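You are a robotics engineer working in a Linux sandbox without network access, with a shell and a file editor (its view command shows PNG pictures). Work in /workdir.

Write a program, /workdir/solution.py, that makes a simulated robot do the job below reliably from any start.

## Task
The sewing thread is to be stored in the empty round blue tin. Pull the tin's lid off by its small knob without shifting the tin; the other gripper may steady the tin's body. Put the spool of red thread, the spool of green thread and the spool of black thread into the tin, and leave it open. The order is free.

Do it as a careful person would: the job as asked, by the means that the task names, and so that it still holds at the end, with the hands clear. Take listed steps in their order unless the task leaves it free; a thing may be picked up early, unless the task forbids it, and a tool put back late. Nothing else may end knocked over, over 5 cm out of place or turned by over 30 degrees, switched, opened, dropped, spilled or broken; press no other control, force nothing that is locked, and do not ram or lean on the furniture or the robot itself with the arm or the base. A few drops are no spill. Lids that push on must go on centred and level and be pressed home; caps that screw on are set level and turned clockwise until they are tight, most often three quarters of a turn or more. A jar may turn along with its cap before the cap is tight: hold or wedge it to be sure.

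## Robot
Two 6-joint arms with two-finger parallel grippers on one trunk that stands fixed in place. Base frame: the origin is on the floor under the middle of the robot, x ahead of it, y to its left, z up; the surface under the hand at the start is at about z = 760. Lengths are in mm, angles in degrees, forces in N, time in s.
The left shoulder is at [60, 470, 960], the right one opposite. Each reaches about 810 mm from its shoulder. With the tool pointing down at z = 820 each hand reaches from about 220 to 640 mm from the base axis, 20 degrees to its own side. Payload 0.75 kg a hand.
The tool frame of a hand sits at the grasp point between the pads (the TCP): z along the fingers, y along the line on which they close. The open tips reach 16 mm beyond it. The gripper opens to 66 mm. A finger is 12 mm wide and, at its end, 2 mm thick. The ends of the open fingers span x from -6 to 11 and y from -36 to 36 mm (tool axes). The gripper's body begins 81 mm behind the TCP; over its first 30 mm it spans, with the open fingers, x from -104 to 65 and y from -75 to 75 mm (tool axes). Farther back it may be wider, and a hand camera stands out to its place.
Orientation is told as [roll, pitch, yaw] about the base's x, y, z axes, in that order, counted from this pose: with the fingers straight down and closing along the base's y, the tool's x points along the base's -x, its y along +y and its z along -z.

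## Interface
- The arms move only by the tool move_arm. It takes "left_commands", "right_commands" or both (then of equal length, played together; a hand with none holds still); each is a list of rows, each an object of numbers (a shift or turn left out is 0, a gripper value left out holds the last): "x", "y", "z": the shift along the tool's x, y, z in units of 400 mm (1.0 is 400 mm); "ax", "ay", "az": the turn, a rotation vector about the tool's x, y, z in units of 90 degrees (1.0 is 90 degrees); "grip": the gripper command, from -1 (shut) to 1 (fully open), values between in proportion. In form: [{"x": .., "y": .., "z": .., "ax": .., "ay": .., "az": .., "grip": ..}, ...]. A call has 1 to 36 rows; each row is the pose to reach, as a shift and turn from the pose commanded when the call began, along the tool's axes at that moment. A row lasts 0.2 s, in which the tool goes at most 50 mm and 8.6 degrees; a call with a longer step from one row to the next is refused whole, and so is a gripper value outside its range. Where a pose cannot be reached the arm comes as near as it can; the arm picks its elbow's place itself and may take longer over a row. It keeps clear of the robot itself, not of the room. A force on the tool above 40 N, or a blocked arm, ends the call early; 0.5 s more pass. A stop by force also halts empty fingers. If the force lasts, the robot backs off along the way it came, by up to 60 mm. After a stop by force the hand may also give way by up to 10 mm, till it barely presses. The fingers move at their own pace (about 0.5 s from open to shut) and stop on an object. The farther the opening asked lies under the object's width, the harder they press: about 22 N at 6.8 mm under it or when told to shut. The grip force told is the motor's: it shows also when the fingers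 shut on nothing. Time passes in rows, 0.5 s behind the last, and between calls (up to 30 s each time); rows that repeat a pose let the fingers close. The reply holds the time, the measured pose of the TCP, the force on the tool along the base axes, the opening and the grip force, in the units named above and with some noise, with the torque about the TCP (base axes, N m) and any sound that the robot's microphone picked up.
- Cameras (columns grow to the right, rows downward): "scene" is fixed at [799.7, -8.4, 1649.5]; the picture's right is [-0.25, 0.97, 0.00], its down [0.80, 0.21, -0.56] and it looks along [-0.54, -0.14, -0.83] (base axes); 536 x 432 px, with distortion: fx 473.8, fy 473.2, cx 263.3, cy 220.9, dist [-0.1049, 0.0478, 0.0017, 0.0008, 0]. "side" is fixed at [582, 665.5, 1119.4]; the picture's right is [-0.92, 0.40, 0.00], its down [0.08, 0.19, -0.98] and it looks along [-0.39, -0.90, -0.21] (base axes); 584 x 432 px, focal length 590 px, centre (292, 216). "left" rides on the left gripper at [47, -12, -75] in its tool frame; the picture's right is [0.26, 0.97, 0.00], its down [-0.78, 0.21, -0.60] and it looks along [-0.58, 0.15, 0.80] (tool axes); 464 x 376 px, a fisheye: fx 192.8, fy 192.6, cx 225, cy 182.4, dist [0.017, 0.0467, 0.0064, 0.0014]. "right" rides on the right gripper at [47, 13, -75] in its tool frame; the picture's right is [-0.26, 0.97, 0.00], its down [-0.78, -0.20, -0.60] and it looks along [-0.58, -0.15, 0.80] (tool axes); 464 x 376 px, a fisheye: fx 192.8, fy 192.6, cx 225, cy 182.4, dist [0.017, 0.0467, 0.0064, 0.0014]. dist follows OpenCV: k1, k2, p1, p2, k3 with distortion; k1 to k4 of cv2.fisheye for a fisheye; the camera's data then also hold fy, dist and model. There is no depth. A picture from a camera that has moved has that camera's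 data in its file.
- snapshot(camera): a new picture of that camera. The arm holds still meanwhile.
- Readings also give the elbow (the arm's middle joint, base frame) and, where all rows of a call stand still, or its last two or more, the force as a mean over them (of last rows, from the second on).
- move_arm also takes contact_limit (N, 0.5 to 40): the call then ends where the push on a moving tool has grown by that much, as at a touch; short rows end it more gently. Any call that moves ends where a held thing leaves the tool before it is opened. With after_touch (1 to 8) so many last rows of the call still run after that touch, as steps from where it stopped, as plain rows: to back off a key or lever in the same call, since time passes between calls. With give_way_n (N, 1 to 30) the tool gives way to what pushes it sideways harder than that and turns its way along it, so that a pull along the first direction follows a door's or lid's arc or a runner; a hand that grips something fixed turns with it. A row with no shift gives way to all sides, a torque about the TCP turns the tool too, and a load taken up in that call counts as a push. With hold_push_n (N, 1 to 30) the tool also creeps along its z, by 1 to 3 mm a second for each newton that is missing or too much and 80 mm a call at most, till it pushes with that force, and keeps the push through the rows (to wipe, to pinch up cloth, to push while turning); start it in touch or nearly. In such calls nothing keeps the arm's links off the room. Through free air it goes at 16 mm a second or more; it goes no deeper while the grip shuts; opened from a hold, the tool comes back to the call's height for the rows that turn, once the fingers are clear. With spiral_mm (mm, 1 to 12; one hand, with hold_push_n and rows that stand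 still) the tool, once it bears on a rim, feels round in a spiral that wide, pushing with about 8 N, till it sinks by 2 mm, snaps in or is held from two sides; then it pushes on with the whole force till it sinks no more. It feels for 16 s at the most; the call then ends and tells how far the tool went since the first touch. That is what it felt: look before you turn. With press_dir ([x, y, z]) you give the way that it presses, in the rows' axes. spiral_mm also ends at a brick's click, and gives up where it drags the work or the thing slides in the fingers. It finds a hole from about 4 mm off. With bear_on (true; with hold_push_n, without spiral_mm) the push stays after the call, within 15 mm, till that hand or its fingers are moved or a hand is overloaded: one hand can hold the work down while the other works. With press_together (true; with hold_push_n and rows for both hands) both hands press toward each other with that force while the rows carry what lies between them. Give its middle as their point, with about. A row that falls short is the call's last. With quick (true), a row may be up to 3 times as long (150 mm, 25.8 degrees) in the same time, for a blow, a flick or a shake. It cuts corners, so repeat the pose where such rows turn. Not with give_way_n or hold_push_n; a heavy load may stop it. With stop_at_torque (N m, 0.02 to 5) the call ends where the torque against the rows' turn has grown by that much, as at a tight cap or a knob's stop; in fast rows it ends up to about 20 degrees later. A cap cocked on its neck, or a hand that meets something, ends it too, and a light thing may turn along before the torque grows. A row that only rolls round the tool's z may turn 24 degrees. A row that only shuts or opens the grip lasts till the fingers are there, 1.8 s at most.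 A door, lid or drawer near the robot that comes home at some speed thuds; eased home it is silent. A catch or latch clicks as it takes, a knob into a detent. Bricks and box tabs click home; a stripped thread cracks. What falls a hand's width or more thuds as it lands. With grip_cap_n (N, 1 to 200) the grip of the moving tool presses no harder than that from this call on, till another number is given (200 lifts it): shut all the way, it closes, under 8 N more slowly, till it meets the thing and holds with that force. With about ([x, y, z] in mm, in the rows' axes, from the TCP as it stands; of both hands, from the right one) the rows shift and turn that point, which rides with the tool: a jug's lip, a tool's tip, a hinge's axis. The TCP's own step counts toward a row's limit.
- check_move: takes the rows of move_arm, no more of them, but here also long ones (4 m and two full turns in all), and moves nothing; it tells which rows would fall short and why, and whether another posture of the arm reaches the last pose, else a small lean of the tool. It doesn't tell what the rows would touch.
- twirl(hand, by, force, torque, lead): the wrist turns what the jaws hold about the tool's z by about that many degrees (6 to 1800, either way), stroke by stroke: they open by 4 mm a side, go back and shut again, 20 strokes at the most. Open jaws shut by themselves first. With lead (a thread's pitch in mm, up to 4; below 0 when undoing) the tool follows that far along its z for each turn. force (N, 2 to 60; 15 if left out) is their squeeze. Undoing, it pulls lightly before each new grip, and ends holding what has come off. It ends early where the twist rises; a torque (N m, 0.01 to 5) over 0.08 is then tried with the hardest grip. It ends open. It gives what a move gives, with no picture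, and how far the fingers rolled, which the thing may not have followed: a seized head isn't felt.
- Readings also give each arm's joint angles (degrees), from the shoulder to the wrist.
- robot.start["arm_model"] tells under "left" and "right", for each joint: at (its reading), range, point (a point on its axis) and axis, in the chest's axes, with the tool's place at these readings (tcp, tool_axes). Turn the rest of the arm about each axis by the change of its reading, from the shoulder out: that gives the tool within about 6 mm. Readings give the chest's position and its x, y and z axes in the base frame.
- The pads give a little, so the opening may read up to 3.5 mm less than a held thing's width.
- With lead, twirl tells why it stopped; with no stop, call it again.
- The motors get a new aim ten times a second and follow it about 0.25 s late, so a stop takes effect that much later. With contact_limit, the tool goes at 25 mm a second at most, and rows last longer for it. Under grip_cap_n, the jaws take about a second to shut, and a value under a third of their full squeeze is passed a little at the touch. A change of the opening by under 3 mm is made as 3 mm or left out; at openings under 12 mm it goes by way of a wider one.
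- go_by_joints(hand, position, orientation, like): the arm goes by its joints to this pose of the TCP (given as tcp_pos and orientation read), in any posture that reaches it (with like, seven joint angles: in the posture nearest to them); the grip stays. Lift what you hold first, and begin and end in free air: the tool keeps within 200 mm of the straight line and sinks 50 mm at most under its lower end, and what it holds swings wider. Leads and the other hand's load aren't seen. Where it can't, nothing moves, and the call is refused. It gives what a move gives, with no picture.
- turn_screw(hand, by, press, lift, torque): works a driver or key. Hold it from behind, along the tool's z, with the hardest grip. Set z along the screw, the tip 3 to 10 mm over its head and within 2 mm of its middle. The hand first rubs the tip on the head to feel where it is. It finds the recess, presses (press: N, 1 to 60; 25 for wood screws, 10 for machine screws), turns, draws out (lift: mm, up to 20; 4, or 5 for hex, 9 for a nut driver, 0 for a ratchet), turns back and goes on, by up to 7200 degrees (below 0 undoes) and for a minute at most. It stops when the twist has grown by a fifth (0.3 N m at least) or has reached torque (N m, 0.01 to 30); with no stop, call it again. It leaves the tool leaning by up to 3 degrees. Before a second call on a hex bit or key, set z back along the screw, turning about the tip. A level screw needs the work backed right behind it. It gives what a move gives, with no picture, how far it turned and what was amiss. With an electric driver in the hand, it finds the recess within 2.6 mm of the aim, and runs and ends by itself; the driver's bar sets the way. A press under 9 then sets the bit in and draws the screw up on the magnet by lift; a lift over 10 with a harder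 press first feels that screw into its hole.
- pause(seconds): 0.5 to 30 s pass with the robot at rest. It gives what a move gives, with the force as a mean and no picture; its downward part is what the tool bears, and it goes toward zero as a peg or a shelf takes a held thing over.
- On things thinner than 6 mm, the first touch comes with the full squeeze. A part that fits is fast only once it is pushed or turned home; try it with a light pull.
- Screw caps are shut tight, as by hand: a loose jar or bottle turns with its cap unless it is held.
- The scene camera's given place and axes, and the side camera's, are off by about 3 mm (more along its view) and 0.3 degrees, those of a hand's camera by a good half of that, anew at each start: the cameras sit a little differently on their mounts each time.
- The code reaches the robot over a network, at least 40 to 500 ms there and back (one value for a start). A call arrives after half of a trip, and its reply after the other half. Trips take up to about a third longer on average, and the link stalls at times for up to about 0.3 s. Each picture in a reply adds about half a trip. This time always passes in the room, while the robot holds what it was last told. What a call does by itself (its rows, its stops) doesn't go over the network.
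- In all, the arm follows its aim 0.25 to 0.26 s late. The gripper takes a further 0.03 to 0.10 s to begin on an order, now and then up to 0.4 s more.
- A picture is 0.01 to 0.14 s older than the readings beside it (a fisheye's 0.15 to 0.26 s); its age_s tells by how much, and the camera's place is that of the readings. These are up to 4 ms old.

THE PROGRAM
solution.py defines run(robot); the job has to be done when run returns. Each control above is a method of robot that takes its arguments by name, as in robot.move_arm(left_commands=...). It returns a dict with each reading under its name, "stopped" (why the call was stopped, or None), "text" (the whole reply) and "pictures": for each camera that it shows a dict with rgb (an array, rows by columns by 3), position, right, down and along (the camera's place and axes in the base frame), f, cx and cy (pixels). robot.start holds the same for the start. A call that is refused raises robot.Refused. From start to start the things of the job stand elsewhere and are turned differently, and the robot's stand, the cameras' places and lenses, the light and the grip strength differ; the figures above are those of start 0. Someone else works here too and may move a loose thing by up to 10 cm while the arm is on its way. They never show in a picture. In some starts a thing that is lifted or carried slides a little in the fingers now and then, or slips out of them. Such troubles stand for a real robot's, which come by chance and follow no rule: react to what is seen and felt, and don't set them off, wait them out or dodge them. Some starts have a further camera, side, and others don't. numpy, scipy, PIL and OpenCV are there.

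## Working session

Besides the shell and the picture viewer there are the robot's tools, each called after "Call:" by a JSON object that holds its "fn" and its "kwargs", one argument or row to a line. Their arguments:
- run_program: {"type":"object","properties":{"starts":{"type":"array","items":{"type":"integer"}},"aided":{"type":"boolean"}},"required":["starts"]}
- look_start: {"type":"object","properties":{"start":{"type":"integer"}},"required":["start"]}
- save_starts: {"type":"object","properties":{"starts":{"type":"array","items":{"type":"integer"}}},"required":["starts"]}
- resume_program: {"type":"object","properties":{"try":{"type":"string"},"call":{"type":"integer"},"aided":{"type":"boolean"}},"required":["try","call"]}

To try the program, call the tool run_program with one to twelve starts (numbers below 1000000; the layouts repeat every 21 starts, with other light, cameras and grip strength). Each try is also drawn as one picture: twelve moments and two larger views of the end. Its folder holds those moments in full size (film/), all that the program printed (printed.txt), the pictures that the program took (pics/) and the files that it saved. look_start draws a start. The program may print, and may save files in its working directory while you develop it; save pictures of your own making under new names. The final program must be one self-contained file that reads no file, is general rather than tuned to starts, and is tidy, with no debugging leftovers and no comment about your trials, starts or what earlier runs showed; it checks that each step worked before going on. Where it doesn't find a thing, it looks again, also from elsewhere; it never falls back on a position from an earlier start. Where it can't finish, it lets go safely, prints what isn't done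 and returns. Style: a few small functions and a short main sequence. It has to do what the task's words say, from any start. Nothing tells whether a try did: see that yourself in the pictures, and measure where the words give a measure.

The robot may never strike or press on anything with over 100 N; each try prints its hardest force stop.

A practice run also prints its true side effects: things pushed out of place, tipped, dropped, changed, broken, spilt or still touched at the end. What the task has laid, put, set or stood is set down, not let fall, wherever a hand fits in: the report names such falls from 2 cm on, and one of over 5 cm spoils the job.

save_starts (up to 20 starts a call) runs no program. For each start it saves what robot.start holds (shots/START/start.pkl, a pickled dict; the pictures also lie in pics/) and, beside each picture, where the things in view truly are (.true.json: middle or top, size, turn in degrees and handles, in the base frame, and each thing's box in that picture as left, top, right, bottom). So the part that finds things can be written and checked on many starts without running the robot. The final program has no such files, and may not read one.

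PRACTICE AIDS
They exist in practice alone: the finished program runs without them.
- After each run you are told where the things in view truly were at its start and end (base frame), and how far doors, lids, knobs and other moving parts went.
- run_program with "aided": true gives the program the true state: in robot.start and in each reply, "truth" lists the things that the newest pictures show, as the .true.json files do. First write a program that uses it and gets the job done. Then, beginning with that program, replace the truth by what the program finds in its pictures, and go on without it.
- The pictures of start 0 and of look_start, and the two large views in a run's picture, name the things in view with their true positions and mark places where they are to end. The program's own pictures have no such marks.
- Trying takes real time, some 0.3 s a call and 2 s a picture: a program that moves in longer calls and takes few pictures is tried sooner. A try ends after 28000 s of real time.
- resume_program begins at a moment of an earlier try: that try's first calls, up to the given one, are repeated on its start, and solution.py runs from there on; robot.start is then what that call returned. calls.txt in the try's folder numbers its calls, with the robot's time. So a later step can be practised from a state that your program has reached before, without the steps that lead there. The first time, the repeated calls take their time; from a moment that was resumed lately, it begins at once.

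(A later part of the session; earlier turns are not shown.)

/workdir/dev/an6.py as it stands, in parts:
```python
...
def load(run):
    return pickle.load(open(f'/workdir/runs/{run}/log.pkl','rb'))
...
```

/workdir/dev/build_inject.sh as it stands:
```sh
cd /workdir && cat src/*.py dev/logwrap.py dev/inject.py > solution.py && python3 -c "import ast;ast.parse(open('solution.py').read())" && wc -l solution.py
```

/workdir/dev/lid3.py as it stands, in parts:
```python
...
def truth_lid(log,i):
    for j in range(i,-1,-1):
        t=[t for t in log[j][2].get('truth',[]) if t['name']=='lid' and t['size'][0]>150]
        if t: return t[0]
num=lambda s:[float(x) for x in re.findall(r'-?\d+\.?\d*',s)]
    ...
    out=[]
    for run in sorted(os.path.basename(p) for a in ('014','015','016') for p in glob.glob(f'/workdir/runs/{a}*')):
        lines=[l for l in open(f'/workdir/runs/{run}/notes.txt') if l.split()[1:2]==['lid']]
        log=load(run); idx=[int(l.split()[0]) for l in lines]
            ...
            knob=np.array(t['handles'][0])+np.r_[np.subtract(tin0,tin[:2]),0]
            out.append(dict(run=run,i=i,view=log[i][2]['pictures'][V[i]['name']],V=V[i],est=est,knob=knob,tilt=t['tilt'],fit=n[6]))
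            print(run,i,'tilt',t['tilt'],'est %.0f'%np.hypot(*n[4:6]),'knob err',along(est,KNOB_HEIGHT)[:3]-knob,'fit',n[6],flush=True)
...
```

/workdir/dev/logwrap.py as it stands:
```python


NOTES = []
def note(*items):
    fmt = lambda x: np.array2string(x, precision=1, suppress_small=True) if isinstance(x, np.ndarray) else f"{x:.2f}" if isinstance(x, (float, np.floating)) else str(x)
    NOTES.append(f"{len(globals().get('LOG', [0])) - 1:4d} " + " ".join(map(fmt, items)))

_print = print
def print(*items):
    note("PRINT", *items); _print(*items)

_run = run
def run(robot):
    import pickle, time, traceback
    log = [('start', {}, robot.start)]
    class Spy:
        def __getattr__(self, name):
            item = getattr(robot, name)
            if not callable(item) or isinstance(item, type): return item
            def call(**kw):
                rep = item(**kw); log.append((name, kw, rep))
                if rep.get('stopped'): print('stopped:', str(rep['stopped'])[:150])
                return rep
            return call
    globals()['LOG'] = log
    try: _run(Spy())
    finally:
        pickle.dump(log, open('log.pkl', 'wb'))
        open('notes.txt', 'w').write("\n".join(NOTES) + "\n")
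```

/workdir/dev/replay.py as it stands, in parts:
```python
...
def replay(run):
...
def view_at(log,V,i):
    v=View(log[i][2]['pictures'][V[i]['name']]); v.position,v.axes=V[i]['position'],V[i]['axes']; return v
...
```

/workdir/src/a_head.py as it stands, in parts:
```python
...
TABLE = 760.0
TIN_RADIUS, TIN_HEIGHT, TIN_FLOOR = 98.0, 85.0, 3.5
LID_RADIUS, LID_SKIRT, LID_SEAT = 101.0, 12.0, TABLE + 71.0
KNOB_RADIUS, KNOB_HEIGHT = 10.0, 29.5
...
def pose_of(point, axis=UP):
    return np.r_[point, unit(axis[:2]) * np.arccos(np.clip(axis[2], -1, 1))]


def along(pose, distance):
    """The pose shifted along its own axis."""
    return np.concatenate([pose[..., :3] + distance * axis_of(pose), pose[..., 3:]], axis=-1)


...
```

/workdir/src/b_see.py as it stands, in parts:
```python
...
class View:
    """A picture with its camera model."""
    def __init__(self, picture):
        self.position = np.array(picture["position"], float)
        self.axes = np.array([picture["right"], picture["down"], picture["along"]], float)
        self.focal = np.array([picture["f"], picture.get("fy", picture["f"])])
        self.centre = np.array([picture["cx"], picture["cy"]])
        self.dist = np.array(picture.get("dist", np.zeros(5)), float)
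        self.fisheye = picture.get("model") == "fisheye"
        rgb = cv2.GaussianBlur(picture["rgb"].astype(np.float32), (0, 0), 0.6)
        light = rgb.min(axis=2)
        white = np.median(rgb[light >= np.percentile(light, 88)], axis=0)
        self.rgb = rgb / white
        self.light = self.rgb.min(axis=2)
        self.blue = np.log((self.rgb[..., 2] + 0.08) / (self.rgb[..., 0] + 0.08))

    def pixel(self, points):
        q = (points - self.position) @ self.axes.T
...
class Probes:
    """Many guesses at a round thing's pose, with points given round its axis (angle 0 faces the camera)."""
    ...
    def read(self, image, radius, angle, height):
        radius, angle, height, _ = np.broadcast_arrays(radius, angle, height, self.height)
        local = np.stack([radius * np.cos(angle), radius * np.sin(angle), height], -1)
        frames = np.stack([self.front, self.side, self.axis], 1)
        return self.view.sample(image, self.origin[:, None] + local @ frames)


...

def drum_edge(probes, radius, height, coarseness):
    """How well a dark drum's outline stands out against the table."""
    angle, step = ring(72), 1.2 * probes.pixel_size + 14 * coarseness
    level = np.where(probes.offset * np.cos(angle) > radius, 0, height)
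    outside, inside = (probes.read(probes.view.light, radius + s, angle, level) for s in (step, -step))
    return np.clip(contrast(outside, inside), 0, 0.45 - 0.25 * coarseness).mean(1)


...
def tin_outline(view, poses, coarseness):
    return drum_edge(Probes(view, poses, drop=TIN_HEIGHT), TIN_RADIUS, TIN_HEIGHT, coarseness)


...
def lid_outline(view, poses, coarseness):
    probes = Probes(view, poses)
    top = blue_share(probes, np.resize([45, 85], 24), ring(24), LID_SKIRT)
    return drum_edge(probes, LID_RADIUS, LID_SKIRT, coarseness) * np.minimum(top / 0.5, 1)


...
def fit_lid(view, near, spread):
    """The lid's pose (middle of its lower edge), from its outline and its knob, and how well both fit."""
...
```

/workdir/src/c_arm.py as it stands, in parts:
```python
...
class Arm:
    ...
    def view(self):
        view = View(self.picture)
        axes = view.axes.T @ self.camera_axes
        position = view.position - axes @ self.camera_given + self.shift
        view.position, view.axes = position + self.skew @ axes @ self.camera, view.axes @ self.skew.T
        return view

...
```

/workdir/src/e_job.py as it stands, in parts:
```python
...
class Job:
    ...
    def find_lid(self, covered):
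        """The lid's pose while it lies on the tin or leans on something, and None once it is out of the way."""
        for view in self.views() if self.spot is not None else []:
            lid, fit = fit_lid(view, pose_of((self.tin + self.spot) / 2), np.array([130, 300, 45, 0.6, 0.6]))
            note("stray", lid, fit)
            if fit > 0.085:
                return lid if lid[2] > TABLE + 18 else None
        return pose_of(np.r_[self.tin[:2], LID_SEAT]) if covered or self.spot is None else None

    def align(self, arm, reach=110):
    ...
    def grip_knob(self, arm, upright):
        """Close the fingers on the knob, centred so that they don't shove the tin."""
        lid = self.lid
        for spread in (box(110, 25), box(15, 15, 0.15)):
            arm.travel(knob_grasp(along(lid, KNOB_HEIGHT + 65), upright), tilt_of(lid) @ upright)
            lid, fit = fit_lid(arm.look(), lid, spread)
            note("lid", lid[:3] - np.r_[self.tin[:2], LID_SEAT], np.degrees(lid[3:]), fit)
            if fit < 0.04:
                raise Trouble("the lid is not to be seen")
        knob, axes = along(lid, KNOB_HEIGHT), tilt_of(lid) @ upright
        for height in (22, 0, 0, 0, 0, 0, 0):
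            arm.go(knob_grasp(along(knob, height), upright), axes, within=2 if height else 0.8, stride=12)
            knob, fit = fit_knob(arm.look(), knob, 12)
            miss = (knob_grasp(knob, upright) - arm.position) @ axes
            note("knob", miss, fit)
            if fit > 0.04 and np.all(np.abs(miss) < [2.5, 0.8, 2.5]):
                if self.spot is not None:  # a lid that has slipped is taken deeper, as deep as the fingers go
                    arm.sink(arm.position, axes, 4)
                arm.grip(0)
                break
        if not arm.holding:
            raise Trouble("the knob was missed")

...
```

```bash
cd /workdir; cp -r src dev/src_017; python3 - <<'E'
p='src/b_see.py'; s=open(p).read()
def rep(a,b):
    global s
    assert s.count(a)==1,(s.count(a),a); s=s.replace(a,b)
rep('''        self.blue = np.log((self.rgb[..., 2] + 0.08) / (self.rgb[..., 0] + 0.08))
''','''        self.blue = np.log((self.rgb[..., 2] + 0.08) / (self.rgb[..., 0] + 0.08))
        self.not_blue = np.maximum(self.light, np.clip(0.8 - self.blue, 0, 0.8) * (self.rgb.max(axis=2) > 0.03))
''')
rep('''def drum_edge(probes, radius, height, coarseness):
    """How well a dark drum's outline stands out against the table."""''','''def drum_edge(probes, image, radius, height, coarseness):
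    """How well a drum's outline stands out, dark against bright."""''')
rep("probes.read(probes.view.light, radius + s, angle, level)","probes.read(image, radius + s, angle, level)")
rep("drum_edge(Probes(view, poses, drop=TIN_HEIGHT), TIN_RADIUS","drum_edge(Probes(view, poses, drop=TIN_HEIGHT), view.light, TIN_RADIUS")
rep("drum_edge(probes, LID_RADIUS","drum_edge(probes, view.not_blue, LID_RADIUS")
open(p,'w').write(s)
E
cd dev; cat > lid6.py <<'E'
from lid3 import *
for run in sorted(os.path.basename(p) for a in ('014','015','016') for p in glob.glob(f'/workdir/runs/{a}*')):
    lines=open(f'/workdir/runs/{run}/notes.txt').readlines(); st=[l for l in lines if l.split()[1:2]==['stray']]
    if not st: continue
    log=load(run); V=replay(run); tin0=np.r_[num(lines[0])[1:3],845]; spot=np.array(num([l for l in lines if ' spot ' in l][0])[1:4])
    seen=set()
    for l in st[:4]:
        i=int(l.split()[0]); n=num(l)
        if i in seen and i-1 in V: i-=1
        seen.add(i); c=log[i][1]['camera']; v=View(log[i][2]['pictures'][c]) if c=='scene' else view_at(log,V,i)
        t=truth_lid(log,i); lid,fit=fit_lid(v,pose_of((tin0+spot)/2),np.array([130,300,45,.6,.6]))
        print(run,i,c,'tilt',t['tilt'],'old',along(np.array(n[1:6]),KNOB_HEIGHT)[:3]-t['handles'][0],n[6],'new',along(lid,KNOB_HEIGHT)[:3]-t['handles'][0],'%2.0f %.2f'%(np.degrees(np.hypot(*lid[3:])),fit),flush=True)
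E
python3 lid6.py
```

```text
014_start33 40 scene tilt 28 old [-8.5 -7.7 -9. ] 0.19 new [-8.  -7.2 -7. ] 28 0.19
014_start42 70 scene tilt 0 old [ 19.  -12.2 -57.6] 0.03 new [ 14.9 -10.9 -63.1] 23 0.05
014_start42 72 left tilt 0 old [-20.9  -5.3 -13.4] 0.16 new [-19.3  -6.  -13.3]  3 0.17
014_start42 134 scene tilt 0 old [  7.2 -50.  -35.3] 0.06 new [ 16.5   4.  -78.5] 22 0.05
014_start42 136 left tilt 0 old [-20.8  -6.4 -14.8] 0.14 new [-18.9  -7.4 -14.8]  3 0.16
014_start53 56 scene tilt 29 old [ -12.  -147.8  -33.2] 0.01 new [ 4.7 -1.7 -3.6] 24 0.10
014_start53 58 left tilt 29 old [ 2.3 14.3  1.3] 0.11 new [-0.2 16.2  0.3] 29 0.12
014_start53 67 scene tilt 29 old [  -6.5 -163.9    2.5] 0.01 new [ 5.5 -3.  -2.1] 24 0.10
014_start53 69 left tilt 29 old [ 2.1 16.  -0.9] 0.12 new [-0.2 14.7  1.4] 29 0.12
014_start58 43 scene tilt 10 old [ 6.2 19.2 10.3] 0.12 new [ 7.7 15.6  7.4]  9 0.12
014_start59 39 scene tilt 12 old [-33.4 208.7  51.1] 0.05 new [  8.8 226.9 -36.9] 12 0.06
014_start59 41 left tilt 12 old [ 22.1  13.9 -11.1] 0.08 new [ 27.9   7.1 -17.6] 18 0.08
014_start59 44 right tilt 12 old [-0.8 18.6  9.1] 0.06 new [ 22.8  -5.  -22.7] 12 0.06
014_start59 47 left tilt 12 old [  8.8 -29.3 -18. ] 0.04 new [ -8.8 -59.1 -36.5] 20 0.03
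014_start69 67 scene tilt 28 old [-4.1 12.7 -0.8] 0.12 new [-4.9 12.6  0.4] 23 0.13
014_start69 232 scene tilt 0 old [-32.  456.4  20.2] 0.02 new [-10.1 483.4 -22.1] 51 0.02
014_start69 234 left tilt 0 old [-41.1 472.2  54.1] 0.03 new [  4.4 455.7   6.7] 25 0.02
014_start69 237 right tilt 0 old [-17.1 -22.5 -14.3] 0.11 new [-18.  -22.1 -14.8]  9 0.11
015_start23 44 scene tilt 28 old [  25.6 -129.6   33.1] 0.07 new [ 5.4 -7.6 -8.5] 32 0.09
015_start23 47 scene tilt 28 old [  25.8 -132.8   29.9] 0.07 new [ 3.9 -3.1 -3.1] 28 0.13
015_start23 46 left tilt 28 old [15.8 -6.  -4.5] 0.12 new [14.2 -6.3 -3.2] 30 0.12
015_start23 95 scene tilt 28 old [  31.3 -128.6   31.5] 0.06 new [ 4.2 -7.3 -8.4] 31 0.10
015_start29 46 scene tilt 8 old [-6.5  1.7 -3.7] 0.13 new [-6.8 -2.7  3.5]  7 0.13
015_start33 77 scene tilt 28 old [-7.4 -7.6 -8.7] 0.18 new [-6.8 -6.9 -6.4] 28 0.18
015_start35 54 scene tilt 29 old [  7.  121.6 -18.2] 0.03 new [ 11.1   4.7 -12.8] 29 0.14
015_start35 57 scene tilt 29 old [  5.9 151.7 -30.1] 0.05 new [  3.5 150.7 -28.9] 16 0.05
015_start35 56 right tilt 29 old [26.6 12.8 -5.4] 0.08 new [ 38.9   7.9 -17. ] 35 0.12
015_start35 61 scene tilt 29 old [ 6.2  3.9 -7.6] 0.13 new [ 11.1   5.3 -11.7] 29 0.14
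015_start42 58 scene tilt 9 old [  8.   61.3 -76.4] 0.04 new [-24.3  88.  -75.3] 36 0.04
015_start42 61 scene tilt 9 old [ 0.1  6.2 -0.5] 0.15 new [  3.5  17.6 -10.5] 10 0.15
015_start57 43 scene tilt 11 old [-8.9  7.9 -1.9] 0.16 new [-8.4  7.5 -2.8] 12 0.16
015_start69 62 scene tilt 28 old [-23.5  -6.   21.8] 0.04 new [-25.2  -7.8  24.1] 23 0.03
015_start69 65 scene tilt 28 old [ 38.  215.7  -7. ] 0.02 new [-2.7  2.5  5.3] 31 0.16
015_start69 64 right tilt 28 old [-15.9  15.6  10.9] 0.09 new [  3.1  -0.4 -14.9] 27 0.10
015_start71 73 scene tilt 13 old [2.9 0.2 0.1] 0.15 new [ 1.2  2.3 -2.1] 11 0.15
015_start71 75 scene tilt 13 old [ 6.6 -0.9  4.9] 0.15 new [-0.1  2.8 -4.3] 11 0.15
015_start71 77 scene tilt 13 old [7.  1.6 5.3] 0.15 new [ 0.9  2.4 -2.7] 11 0.15
015_start71 79 scene tilt 13 old [6.5 1.7 5. ] 0.15 new [ 1.3  2.2 -2. ] 11 0.15
016_start100 49 scene tilt 10 old [-4.1  6.6  1.9] 0.14 new [-3.8  7.8 -0.3] 12 0.14
```

```bash
cd /workdir/dev; python3 - <<'E'
import glob,re,numpy as np
num=lambda s:[float(x) for x in re.findall(r'-?\d+\.?\d*',s)]
rows=[]
for f in sorted(glob.glob('/workdir/runs/01[04567]_*/notes.txt')):
    if '015_start23' in f: continue
    k=0
    for l in open(f):
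        w=l.split()
        if w[1:2]==['lid']: k=0
        if w[1:2]==['knob']:
            n=num(l); rows.append((k,np.linalg.norm(n[1:4]),n[4],f[14:-10])); k+=1
for k in range(1,7):
    r=[x for x in rows if x[0]==k]
    if r: print(k,len(r),np.percentile([x[1] for x in r],[50,90,100]).round(1),'minfit',min(x[2] for x in r),max(r,key=lambda x:x[1])[3])
E
```

```text
1 67 [1.4 2.9 5.4] minfit 0.09 015_start35
2 28 [1.5 2.5 3.2] minfit 0.09 017_start113
3 12 [2.1 4.  7.8] minfit 0.09 015_start71
4 7 [2.6 4.6 5.3] minfit 0.08 015_start71
5 4 [1.9 2.5 2.7] minfit 0.09 015_start33
6 2 [1.2 1.7 1.8] minfit 0.1 015_start33
```

```bash
cd /workdir; python3 - <<'E'
p='src/e_job.py'; s=open(p).read()
def rep(a,b):
    global s
    assert s.count(a)==1,(s.count(a),a); s=s.replace(a,b)
rep('''            if fit > 0.085:
                return lid if lid[2] > TABLE + 18 else None
''','''            if fit > 0.085:
                self.spot = np.r_[lid[:2], TABLE]
                return lid if lid[2] + LID_RADIUS * np.linalg.norm(lid[3:]) > TABLE + 22 else None
''')
rep('''            if fit > 0.04 and np.all(np.abs(miss) < [2.5, 0.8, 2.5]):
''','''            if fit < 0.04 or np.linalg.norm(miss) > 9 + 2 * height:
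                break
            if np.all(np.abs(miss) < [2.5, 0.8, 2.5]):
''')
open(p,'w').write(s)
E
grep -n "self.spot" src/e_job.py; sh dev/build_inject.sh
```

```text
8:        self.tin = self.lid = self.spot = self.refuge = None
63:        for view in self.views() if self.spot is not None else []:
64:            lid, fit = fit_lid(view, pose_of((self.tin + self.spot) / 2), np.array([130, 300, 45, 0.6, 0.6]))
67:                self.spot = np.r_[lid[:2], TABLE]
69:        return pose_of(np.r_[self.tin[:2], LID_SEAT]) if covered or self.spot is None else None
107:        for arm in self.arms if self.is_open or self.spot is None else []:
146:                if self.spot is not None:  # a lid that has slipped is taken deeper, as deep as the fingers go
163:        self.spot, self.refuge = spot, (arm.position, arm.axes)
180:        return [self.tin, self.spot + (LID_SKIRT + 6) * UP]
1016 solution.py
```

```bash
cd /workdir; ls; ls src dev; cat src/e_job.py
```

```text
dev
pics
runs
shots
solution.py
src
start0
dev:
a.txt
al.py
an10.py
an11.py
an12.py
an6.py
an7.py
an8.py
an9.py
b.txt
base_exp.py
build.sh
build_inject.sh
cam.py
ev.py
force.py
held.py
inject.py
kin.py
kn1.py
kn2.py
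lid2.py
lid3.out
lid3.py
lid4.py
lid5.py
lid6.py
lidfit.py
lids.pkl
logwrap.py
moved.py
pics.py
place.py
plan0.py
plan1.py
plan2.py
plan5.py
pull.py
replay.py
rim1.py
rim2.py
rim3.py
rim4.py
rim5.py
rim6.py
rim7.py
scene_a.png
scene_b.png
sheet.py
sheet_right.png
sheet_side.png
slack.py
sp1.py
sp2.py
sp3.py
sp4.py
src_010
src_017
stats.py
summ.py
t.png
t1.py
t2.png
t2.py
tile.py
tin1.py
tin2.py
tin3.py
tinmove.py
tinset.pkl
tips0.py
tips1.py
tips2.py
tl.py
tq.py
tq2.py

src:
a_head.py
b_see.py
c_arm.py
d_plan.py
e_job.py
# ---------------------------------------------------------------- the job

class Job:
    """What is known of the things on the table, and the steps that deal with them."""

    def __init__(self, robot):
        self.robot, self.arms = robot, [Arm(robot, "left"), Arm(robot, "right")]
        self.tin = self.lid = self.spot = self.refuge = None
        self.is_open, self.loose, self.stored, self.decoys = False, {}, {}, []

    def use(self, arm):
        """Get the other arm out of this one's way."""
        for other in self.arms:
            if other is not arm:
                other.park()
        return arm

    def clear_hands(self):
        """Set down what a hand still holds where there is room for it, and open both hands."""
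        for arm in self.arms:
            if arm.holding:
                position, axes = self.refuge
                arm.travel(np.r_[position[:2], CRUISE], axes)
                arm.sink(position, axes, 10)
            if arm.gap < OPEN - 3:
                arm.let_go(min(arm.gap + 14, OPEN))

    def scene(self):
        return View(self.robot.snapshot(camera="scene")["pictures"]["scene"])

    def look_down(self, arm, ahead, aside, height=230):
        """A hand's view from high up, so far ahead of the tin and to the arm's side of it."""
        position = np.r_[(AHEAD if self.tin is None else self.tin)[:2], TABLE] + [ahead, arm.side * aside, height]
        self.use(arm).travel(position, arm.upright_for(position, 0))
        return arm.look()

    def nearest_first(self):
        return sorted(self.arms, key=lambda arm: apart(arm.shoulder, AHEAD if self.tin is None else self.tin))

    def views(self):
        """Views of the table from one place after another."""
        self.use(None)
        yield self.scene()
        for (ahead, aside), arm in itertools.product(((-130, 40), (-130, 190), (-15, 400), (60, 230)), self.nearest_first()):
            view = self.look_down(arm, ahead, aside)
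            if aside < 100:  # this arm now hides other things from the scene camera than when it is parked
                yield self.scene()
            yield view

    def find_tin(self):
        """See where the tin stands; tells whether the lid covers it."""
        for view in self.views():
            pose, fit, covered = fit_tin(view, *((AHEAD, 300) if self.tin is None else (self.tin, 110)))
            note("tin", pose, covered, fit)
            if fit > 0.1:
                if self.tin is None or apart(pose, self.tin) > (40 if view.fisheye else 20):
                    self.tin = pose[:3]
                return covered > 0.4
        raise Trouble("the tin is not to be seen")

    def find_lid(self, covered):
        """The lid's pose while it lies on the tin or leans on something, and None once it is out of the way."""
        for view in self.views() if self.spot is not None else []:
            lid, fit = fit_lid(view, pose_of((self.tin + self.spot) / 2), np.array([130, 300, 45, 0.6, 0.6]))
            note("stray", lid, fit)
            if fit > 0.085:
                self.spot = np.r_[lid[:2], TABLE]
                return lid if lid[2] + LID_RADIUS * np.linalg.norm(lid[3:]) > TABLE + 22 else None
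        return pose_of(np.r_[self.tin[:2], LID_SEAT]) if covered or self.spot is None else None

    def align(self, arm, reach=110):
        """Put an arm's readings right by the tin under its camera; a second, finer look may come to nothing."""
        fit_mark, mark = (fit_rim, self.tin) if self.is_open else (fit_lid, np.r_[self.tin[:2], LID_SEAT])
        seen, fit = fit_mark(arm.look(), pose_of(mark), box(reach, 20))
        note("align", arm.name, seen[:3] - mark, np.degrees(seen[3:]), fit, "shift", arm.shift)
        if fit > 0.04 and apart(seen[:3] - arm.shift, mark) < 45:
            arm.shift, arm.mark = arm.shift + mark - arm.level(seen), mark
        elif reach > 45:
            raise Trouble("the tin is not where it stood")

    def seek(self, colours, reach, known):
        """The spools within reach of the tin's middle; looks from elsewhere until each is seen clearly."""
        sightings, found = {colour: [] for colour in COLOURS if colour in colours}, {}
        for view in self.views() if colours else []:
            found, clear = {}, 0
            for colour, seen in sightings.items():
                spool, fit = find_spool(view, colour, self.tin, reach)
                note("seek", colour, spool, fit)
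                fit *= 0.5 ** sum(apart(spool, decoy) < 25 for decoy in self.decoys) * (1 if stands(spool) else 0.7)
                if fit > 0.15 and (self.is_open or apart(spool, self.tin) > TIN_RADIUS):
                    seen.append((fit, on_floor(view, spool, self.tin)))
                others = [*known.values(), *found.values()]
                unclaimed = [(fit, spool) for fit, spool in seen if all(apart(spool, other) > 20 for other in others)]
                if unclaimed:
                    fit, found[colour] = max(unclaimed, key=first)
                    clear += fit > 0.35
            if clear == len(colours):
                break
        return found

    def survey(self):
        """See where the tin and its lid are, which spools are in the tin and where the others are."""
        covered = self.find_tin()
        if covered or not self.is_open:
            self.lid = self.find_lid(covered)
            self.is_open = self.lid is None
        for arm in self.arms if self.is_open or self.spot is None else []:
            if apart(arm.mark, self.tin) > 1:
                self.use(arm).travel(self.tin + 110 * UP - 40 * unit((self.tin - arm.shoulder) * [1, 1, 0]))
                self.align(arm)
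        spools = dict(self.loose)
        for colour, spool in self.seek(self.stored, TIN_RADIUS - 10, spools).items():
            spools[colour] = self.stored[colour] if apart(spool, self.stored[colour]) < 20 else spool
        spools.update(self.seek(set(COLOURS) - set(spools), 420, spools))
        self.stored = {colour: spool for colour, spool in spools.items() if apart(spool, self.tin) < TIN_RADIUS}
        self.loose = {colour: spool for colour, spool in spools.items() if colour not in self.stored}

    def find_room(self):
        """An arm and a bare place on its side of the tin to lay the lid."""
        arms = [arm for arm in self.nearest_first() if apart(arm.shoulder, self.lid) < apart(arm.shoulder, self.tin) + 40]
        for least, arm in itertools.product((10, -15), arms):
            room, spot = free_spot(self.look_down(arm, -15, 400, 290), arm, self.tin, list(self.loose.values()))
            note("spot", spot, room)
            if room > least:
                return arm, spot
        raise Trouble("no hand can lay the lid aside")

    def grip_knob(self, arm, upright):
        """Close the fingers on the knob, centred so that they don't shove the tin."""
        lid = self.lid
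        for spread in (box(110, 25), box(15, 15, 0.15)):
            arm.travel(knob_grasp(along(lid, KNOB_HEIGHT + 65), upright), tilt_of(lid) @ upright)
            lid, fit = fit_lid(arm.look(), lid, spread)
            note("lid", lid[:3] - np.r_[self.tin[:2], LID_SEAT], np.degrees(lid[3:]), fit)
            if fit < 0.04:
                raise Trouble("the lid is not to be seen")
        knob, axes = along(lid, KNOB_HEIGHT), tilt_of(lid) @ upright
        for height in (22, 0, 0, 0, 0, 0, 0):
            arm.go(knob_grasp(along(knob, height), upright), axes, within=2 if height else 0.8, stride=12)
            knob, fit = fit_knob(arm.look(), knob, 12)
            miss = (knob_grasp(knob, upright) - arm.position) @ axes
            note("knob", miss, fit)
            if fit < 0.04 or np.linalg.norm(miss) > 9 + 2 * height:
                break
            if np.all(np.abs(miss) < [2.5, 0.8, 2.5]):
                if self.spot is not None:  # a lid that has slipped is taken deeper, as deep as the fingers go
                    arm.sink(arm.position, axes, 4)
                arm.grip(0)
                break
        if not arm.holding:
            raise Trouble("the knob was missed")

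    def wall_shows(self):
        """How much of the tin's wall the scene camera sees under the rim and at the foot."""
        view = self.scene()
        return [tin_wall(view, pose_of(self.tin)[None], [height])[0] for height in (70, 20)]

    def open_tin(self):
        """Pull the lid straight off and lay it on the table."""
        arm, spot = self.find_room()
        upright = arm.upright_for(self.tin + 60 * UP)
        self.grip_knob(arm, upright)
        self.spot, self.refuge = spot, (arm.position, arm.axes)
        _, foot_before = self.wall_shows()
        arm.pull(22)
        arm.rise(CRUISE)
        top, foot = self.wall_shows()
        note("foot", foot_before, top, foot)
        if min(top, foot_before) - foot > 0.7:
            raise Trouble("the tin came up with its lid")
        goal = knob_grasp(pose_of(spot + KNOB_HEIGHT * UP), upright)
        arm.travel(np.r_[goal[:2], CRUISE], upright)
        if not arm.sink(goal, upright, 12):
            raise Trouble("something is in the lid's way")
        arm.let_go()
        self.is_open = True

    def drums(self):
        """The tops of the tin and of the lid."""
        return [self.tin, self.spot + (LID_SKIRT + 6) * UP]

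    def follow(self, arm, colour, reach):
        """See a spool again from close by; where it isn't there, it has to be sought anew."""
        known = self.loose.pop(colour)
        spool, fit = fit_spool(arm.look(), colour, known, box(reach, 12, 0.25), floor=TABLE)
        note("spool", colour, spool - known, fit)
        if fit < 0.12:
            self.decoys.append(known)
            raise Trouble(f"the {colour} spool is not where it was")
        self.loose[colour] = spool
        return spool

    def pick(self, arm, colour, taken):
        """Take a spool; gives its pose in the tool's frame."""
        spool = self.loose[colour]
        others = [spool for other, spool in self.loose.items() if other != colour]
        for reach in (30, 15):
            room, _, axes, _ = best_transfer([arm], spool, self.tin, self.drums(), others, taken)
            if axes is None:
                raise Trouble(f"the {colour} spool is out of the {arm.name} arm's reach")
            note("grasp", room, np.degrees(np.arccos(min(1, -axes[2, 2]))))
            arm.travel(np.r_[spool[:2], CRUISE - 15] + 55 * unit(axes[:, 0] * [1, 1, 0]), axes)
            spool = self.follow(arm, colour, reach)
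        arm.go(grasp_position(spool, axes) + 85 * UP, axes, within=4)
        for height, leeway in ((32, 1), (0, 1), (0, 1.5), (0, 2.5)):
            arm.go(grasp_position(spool, axes) + height * UP, axes, within=1.5 + height / 20, stride=15)
            spool = self.follow(arm, colour, 15)
            miss = (grasp_position(spool, axes) - arm.position) @ axes
            note("miss", miss)
            if np.all(np.abs(miss) / leeway < [2, 1.5, 2.5]):
                arm.grip(0)
                break
        del self.loose[colour]
        if not arm.holding:
            raise Trouble(f"the {colour} spool was missed")
        self.refuge = arm.position, arm.axes
        return in_hand(spool, arm.position, arm.axes)

    def see_held(self, arm, view, colour, held):
        """How the spool sits in the fingers now."""
        spool, fit = fit_spool(view, colour, pose_of(arm.position + arm.axes @ held[:3], arm.axes @ axis_of(held)), box(12, 12, 0.4))
        note("held", in_hand(spool, arm.position, arm.axes) - held, np.degrees(spool[3:]), fit)
        return in_hand(spool, arm.position, arm.axes) if fit > 0.15 else held

    def put_in(self, arm, colour, held, taken):
        """Carry the held spool over the rim and stand it on the tin's floor."""
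        arm.rise(TABLE + 80, stride=15)
        arm.rise(CRUISE)
        held = self.see_held(arm, arm.look(), colour, held)
        room, place, axes = best_place(arm, LEANS, held, self.tin, taken)
        if place is None:
            raise Trouble("the tin is out of reach")
        note("place", place[:3] - self.tin, room)
        for height, reach in ((120, 110), (65, 20)):
            position = place[:3] - axes @ held[:3] + height * UP
            arm.travel(position, axes) if height > 100 else arm.go(position, axes, within=3, stride=15)
            self.align(arm, reach)
            held = self.see_held(arm, arm.view(), colour, held)
        place = pose_of(place[:3], axes @ axis_of(held))
        place[2] = TABLE + TIN_FLOOR + rest_height(place) + np.clip(-room, 0, 14)
        if not arm.sink(place[:3] - axes @ held[:3], axes, 4):
            raise Trouble(f"something is in the {colour} spool's way")
        self.stored[colour] = place
        arm.let_go(release_gap(held))

    def store_spool(self):
        plans = share_out(self.arms, self.loose, list(self.stored.values()), self.tin, self.drums())
        colour = max(plans, key=lambda colour: plans[colour].room)
        room, arm, axes, _ = plans.pop(colour)
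        if arm is None:
            self.decoys.append(self.loose.pop(colour))
            raise Trouble(f"the {colour} spool is out of reach")
        note("plan", colour, arm.name, room)
        taken = list(self.stored.values()) + [plan.place for plan in plans.values() if plan.arm]
        self.put_in(arm, colour, self.pick(self.use(arm), colour, taken), taken)


def run(robot):
    job = Job(robot)
    for rounds_left in range(12, -1, -1):
        try:
            job.clear_hands()
            job.survey()
            if not rounds_left or job.is_open and not job.loose:
                job.use(None)
                break
            job.store_spool() if job.is_open else job.open_tin()
        except (Trouble, robot.Refused) as trouble:
            print("Trouble:", trouble)
    undone = ["open the tin"] * (not job.is_open) + [f"store the {colour} spool" for colour in COLOURS if colour not in job.stored]
    print("Not done: " + ", ".join(undone) if undone else "The three spools are in the open tin.")
```

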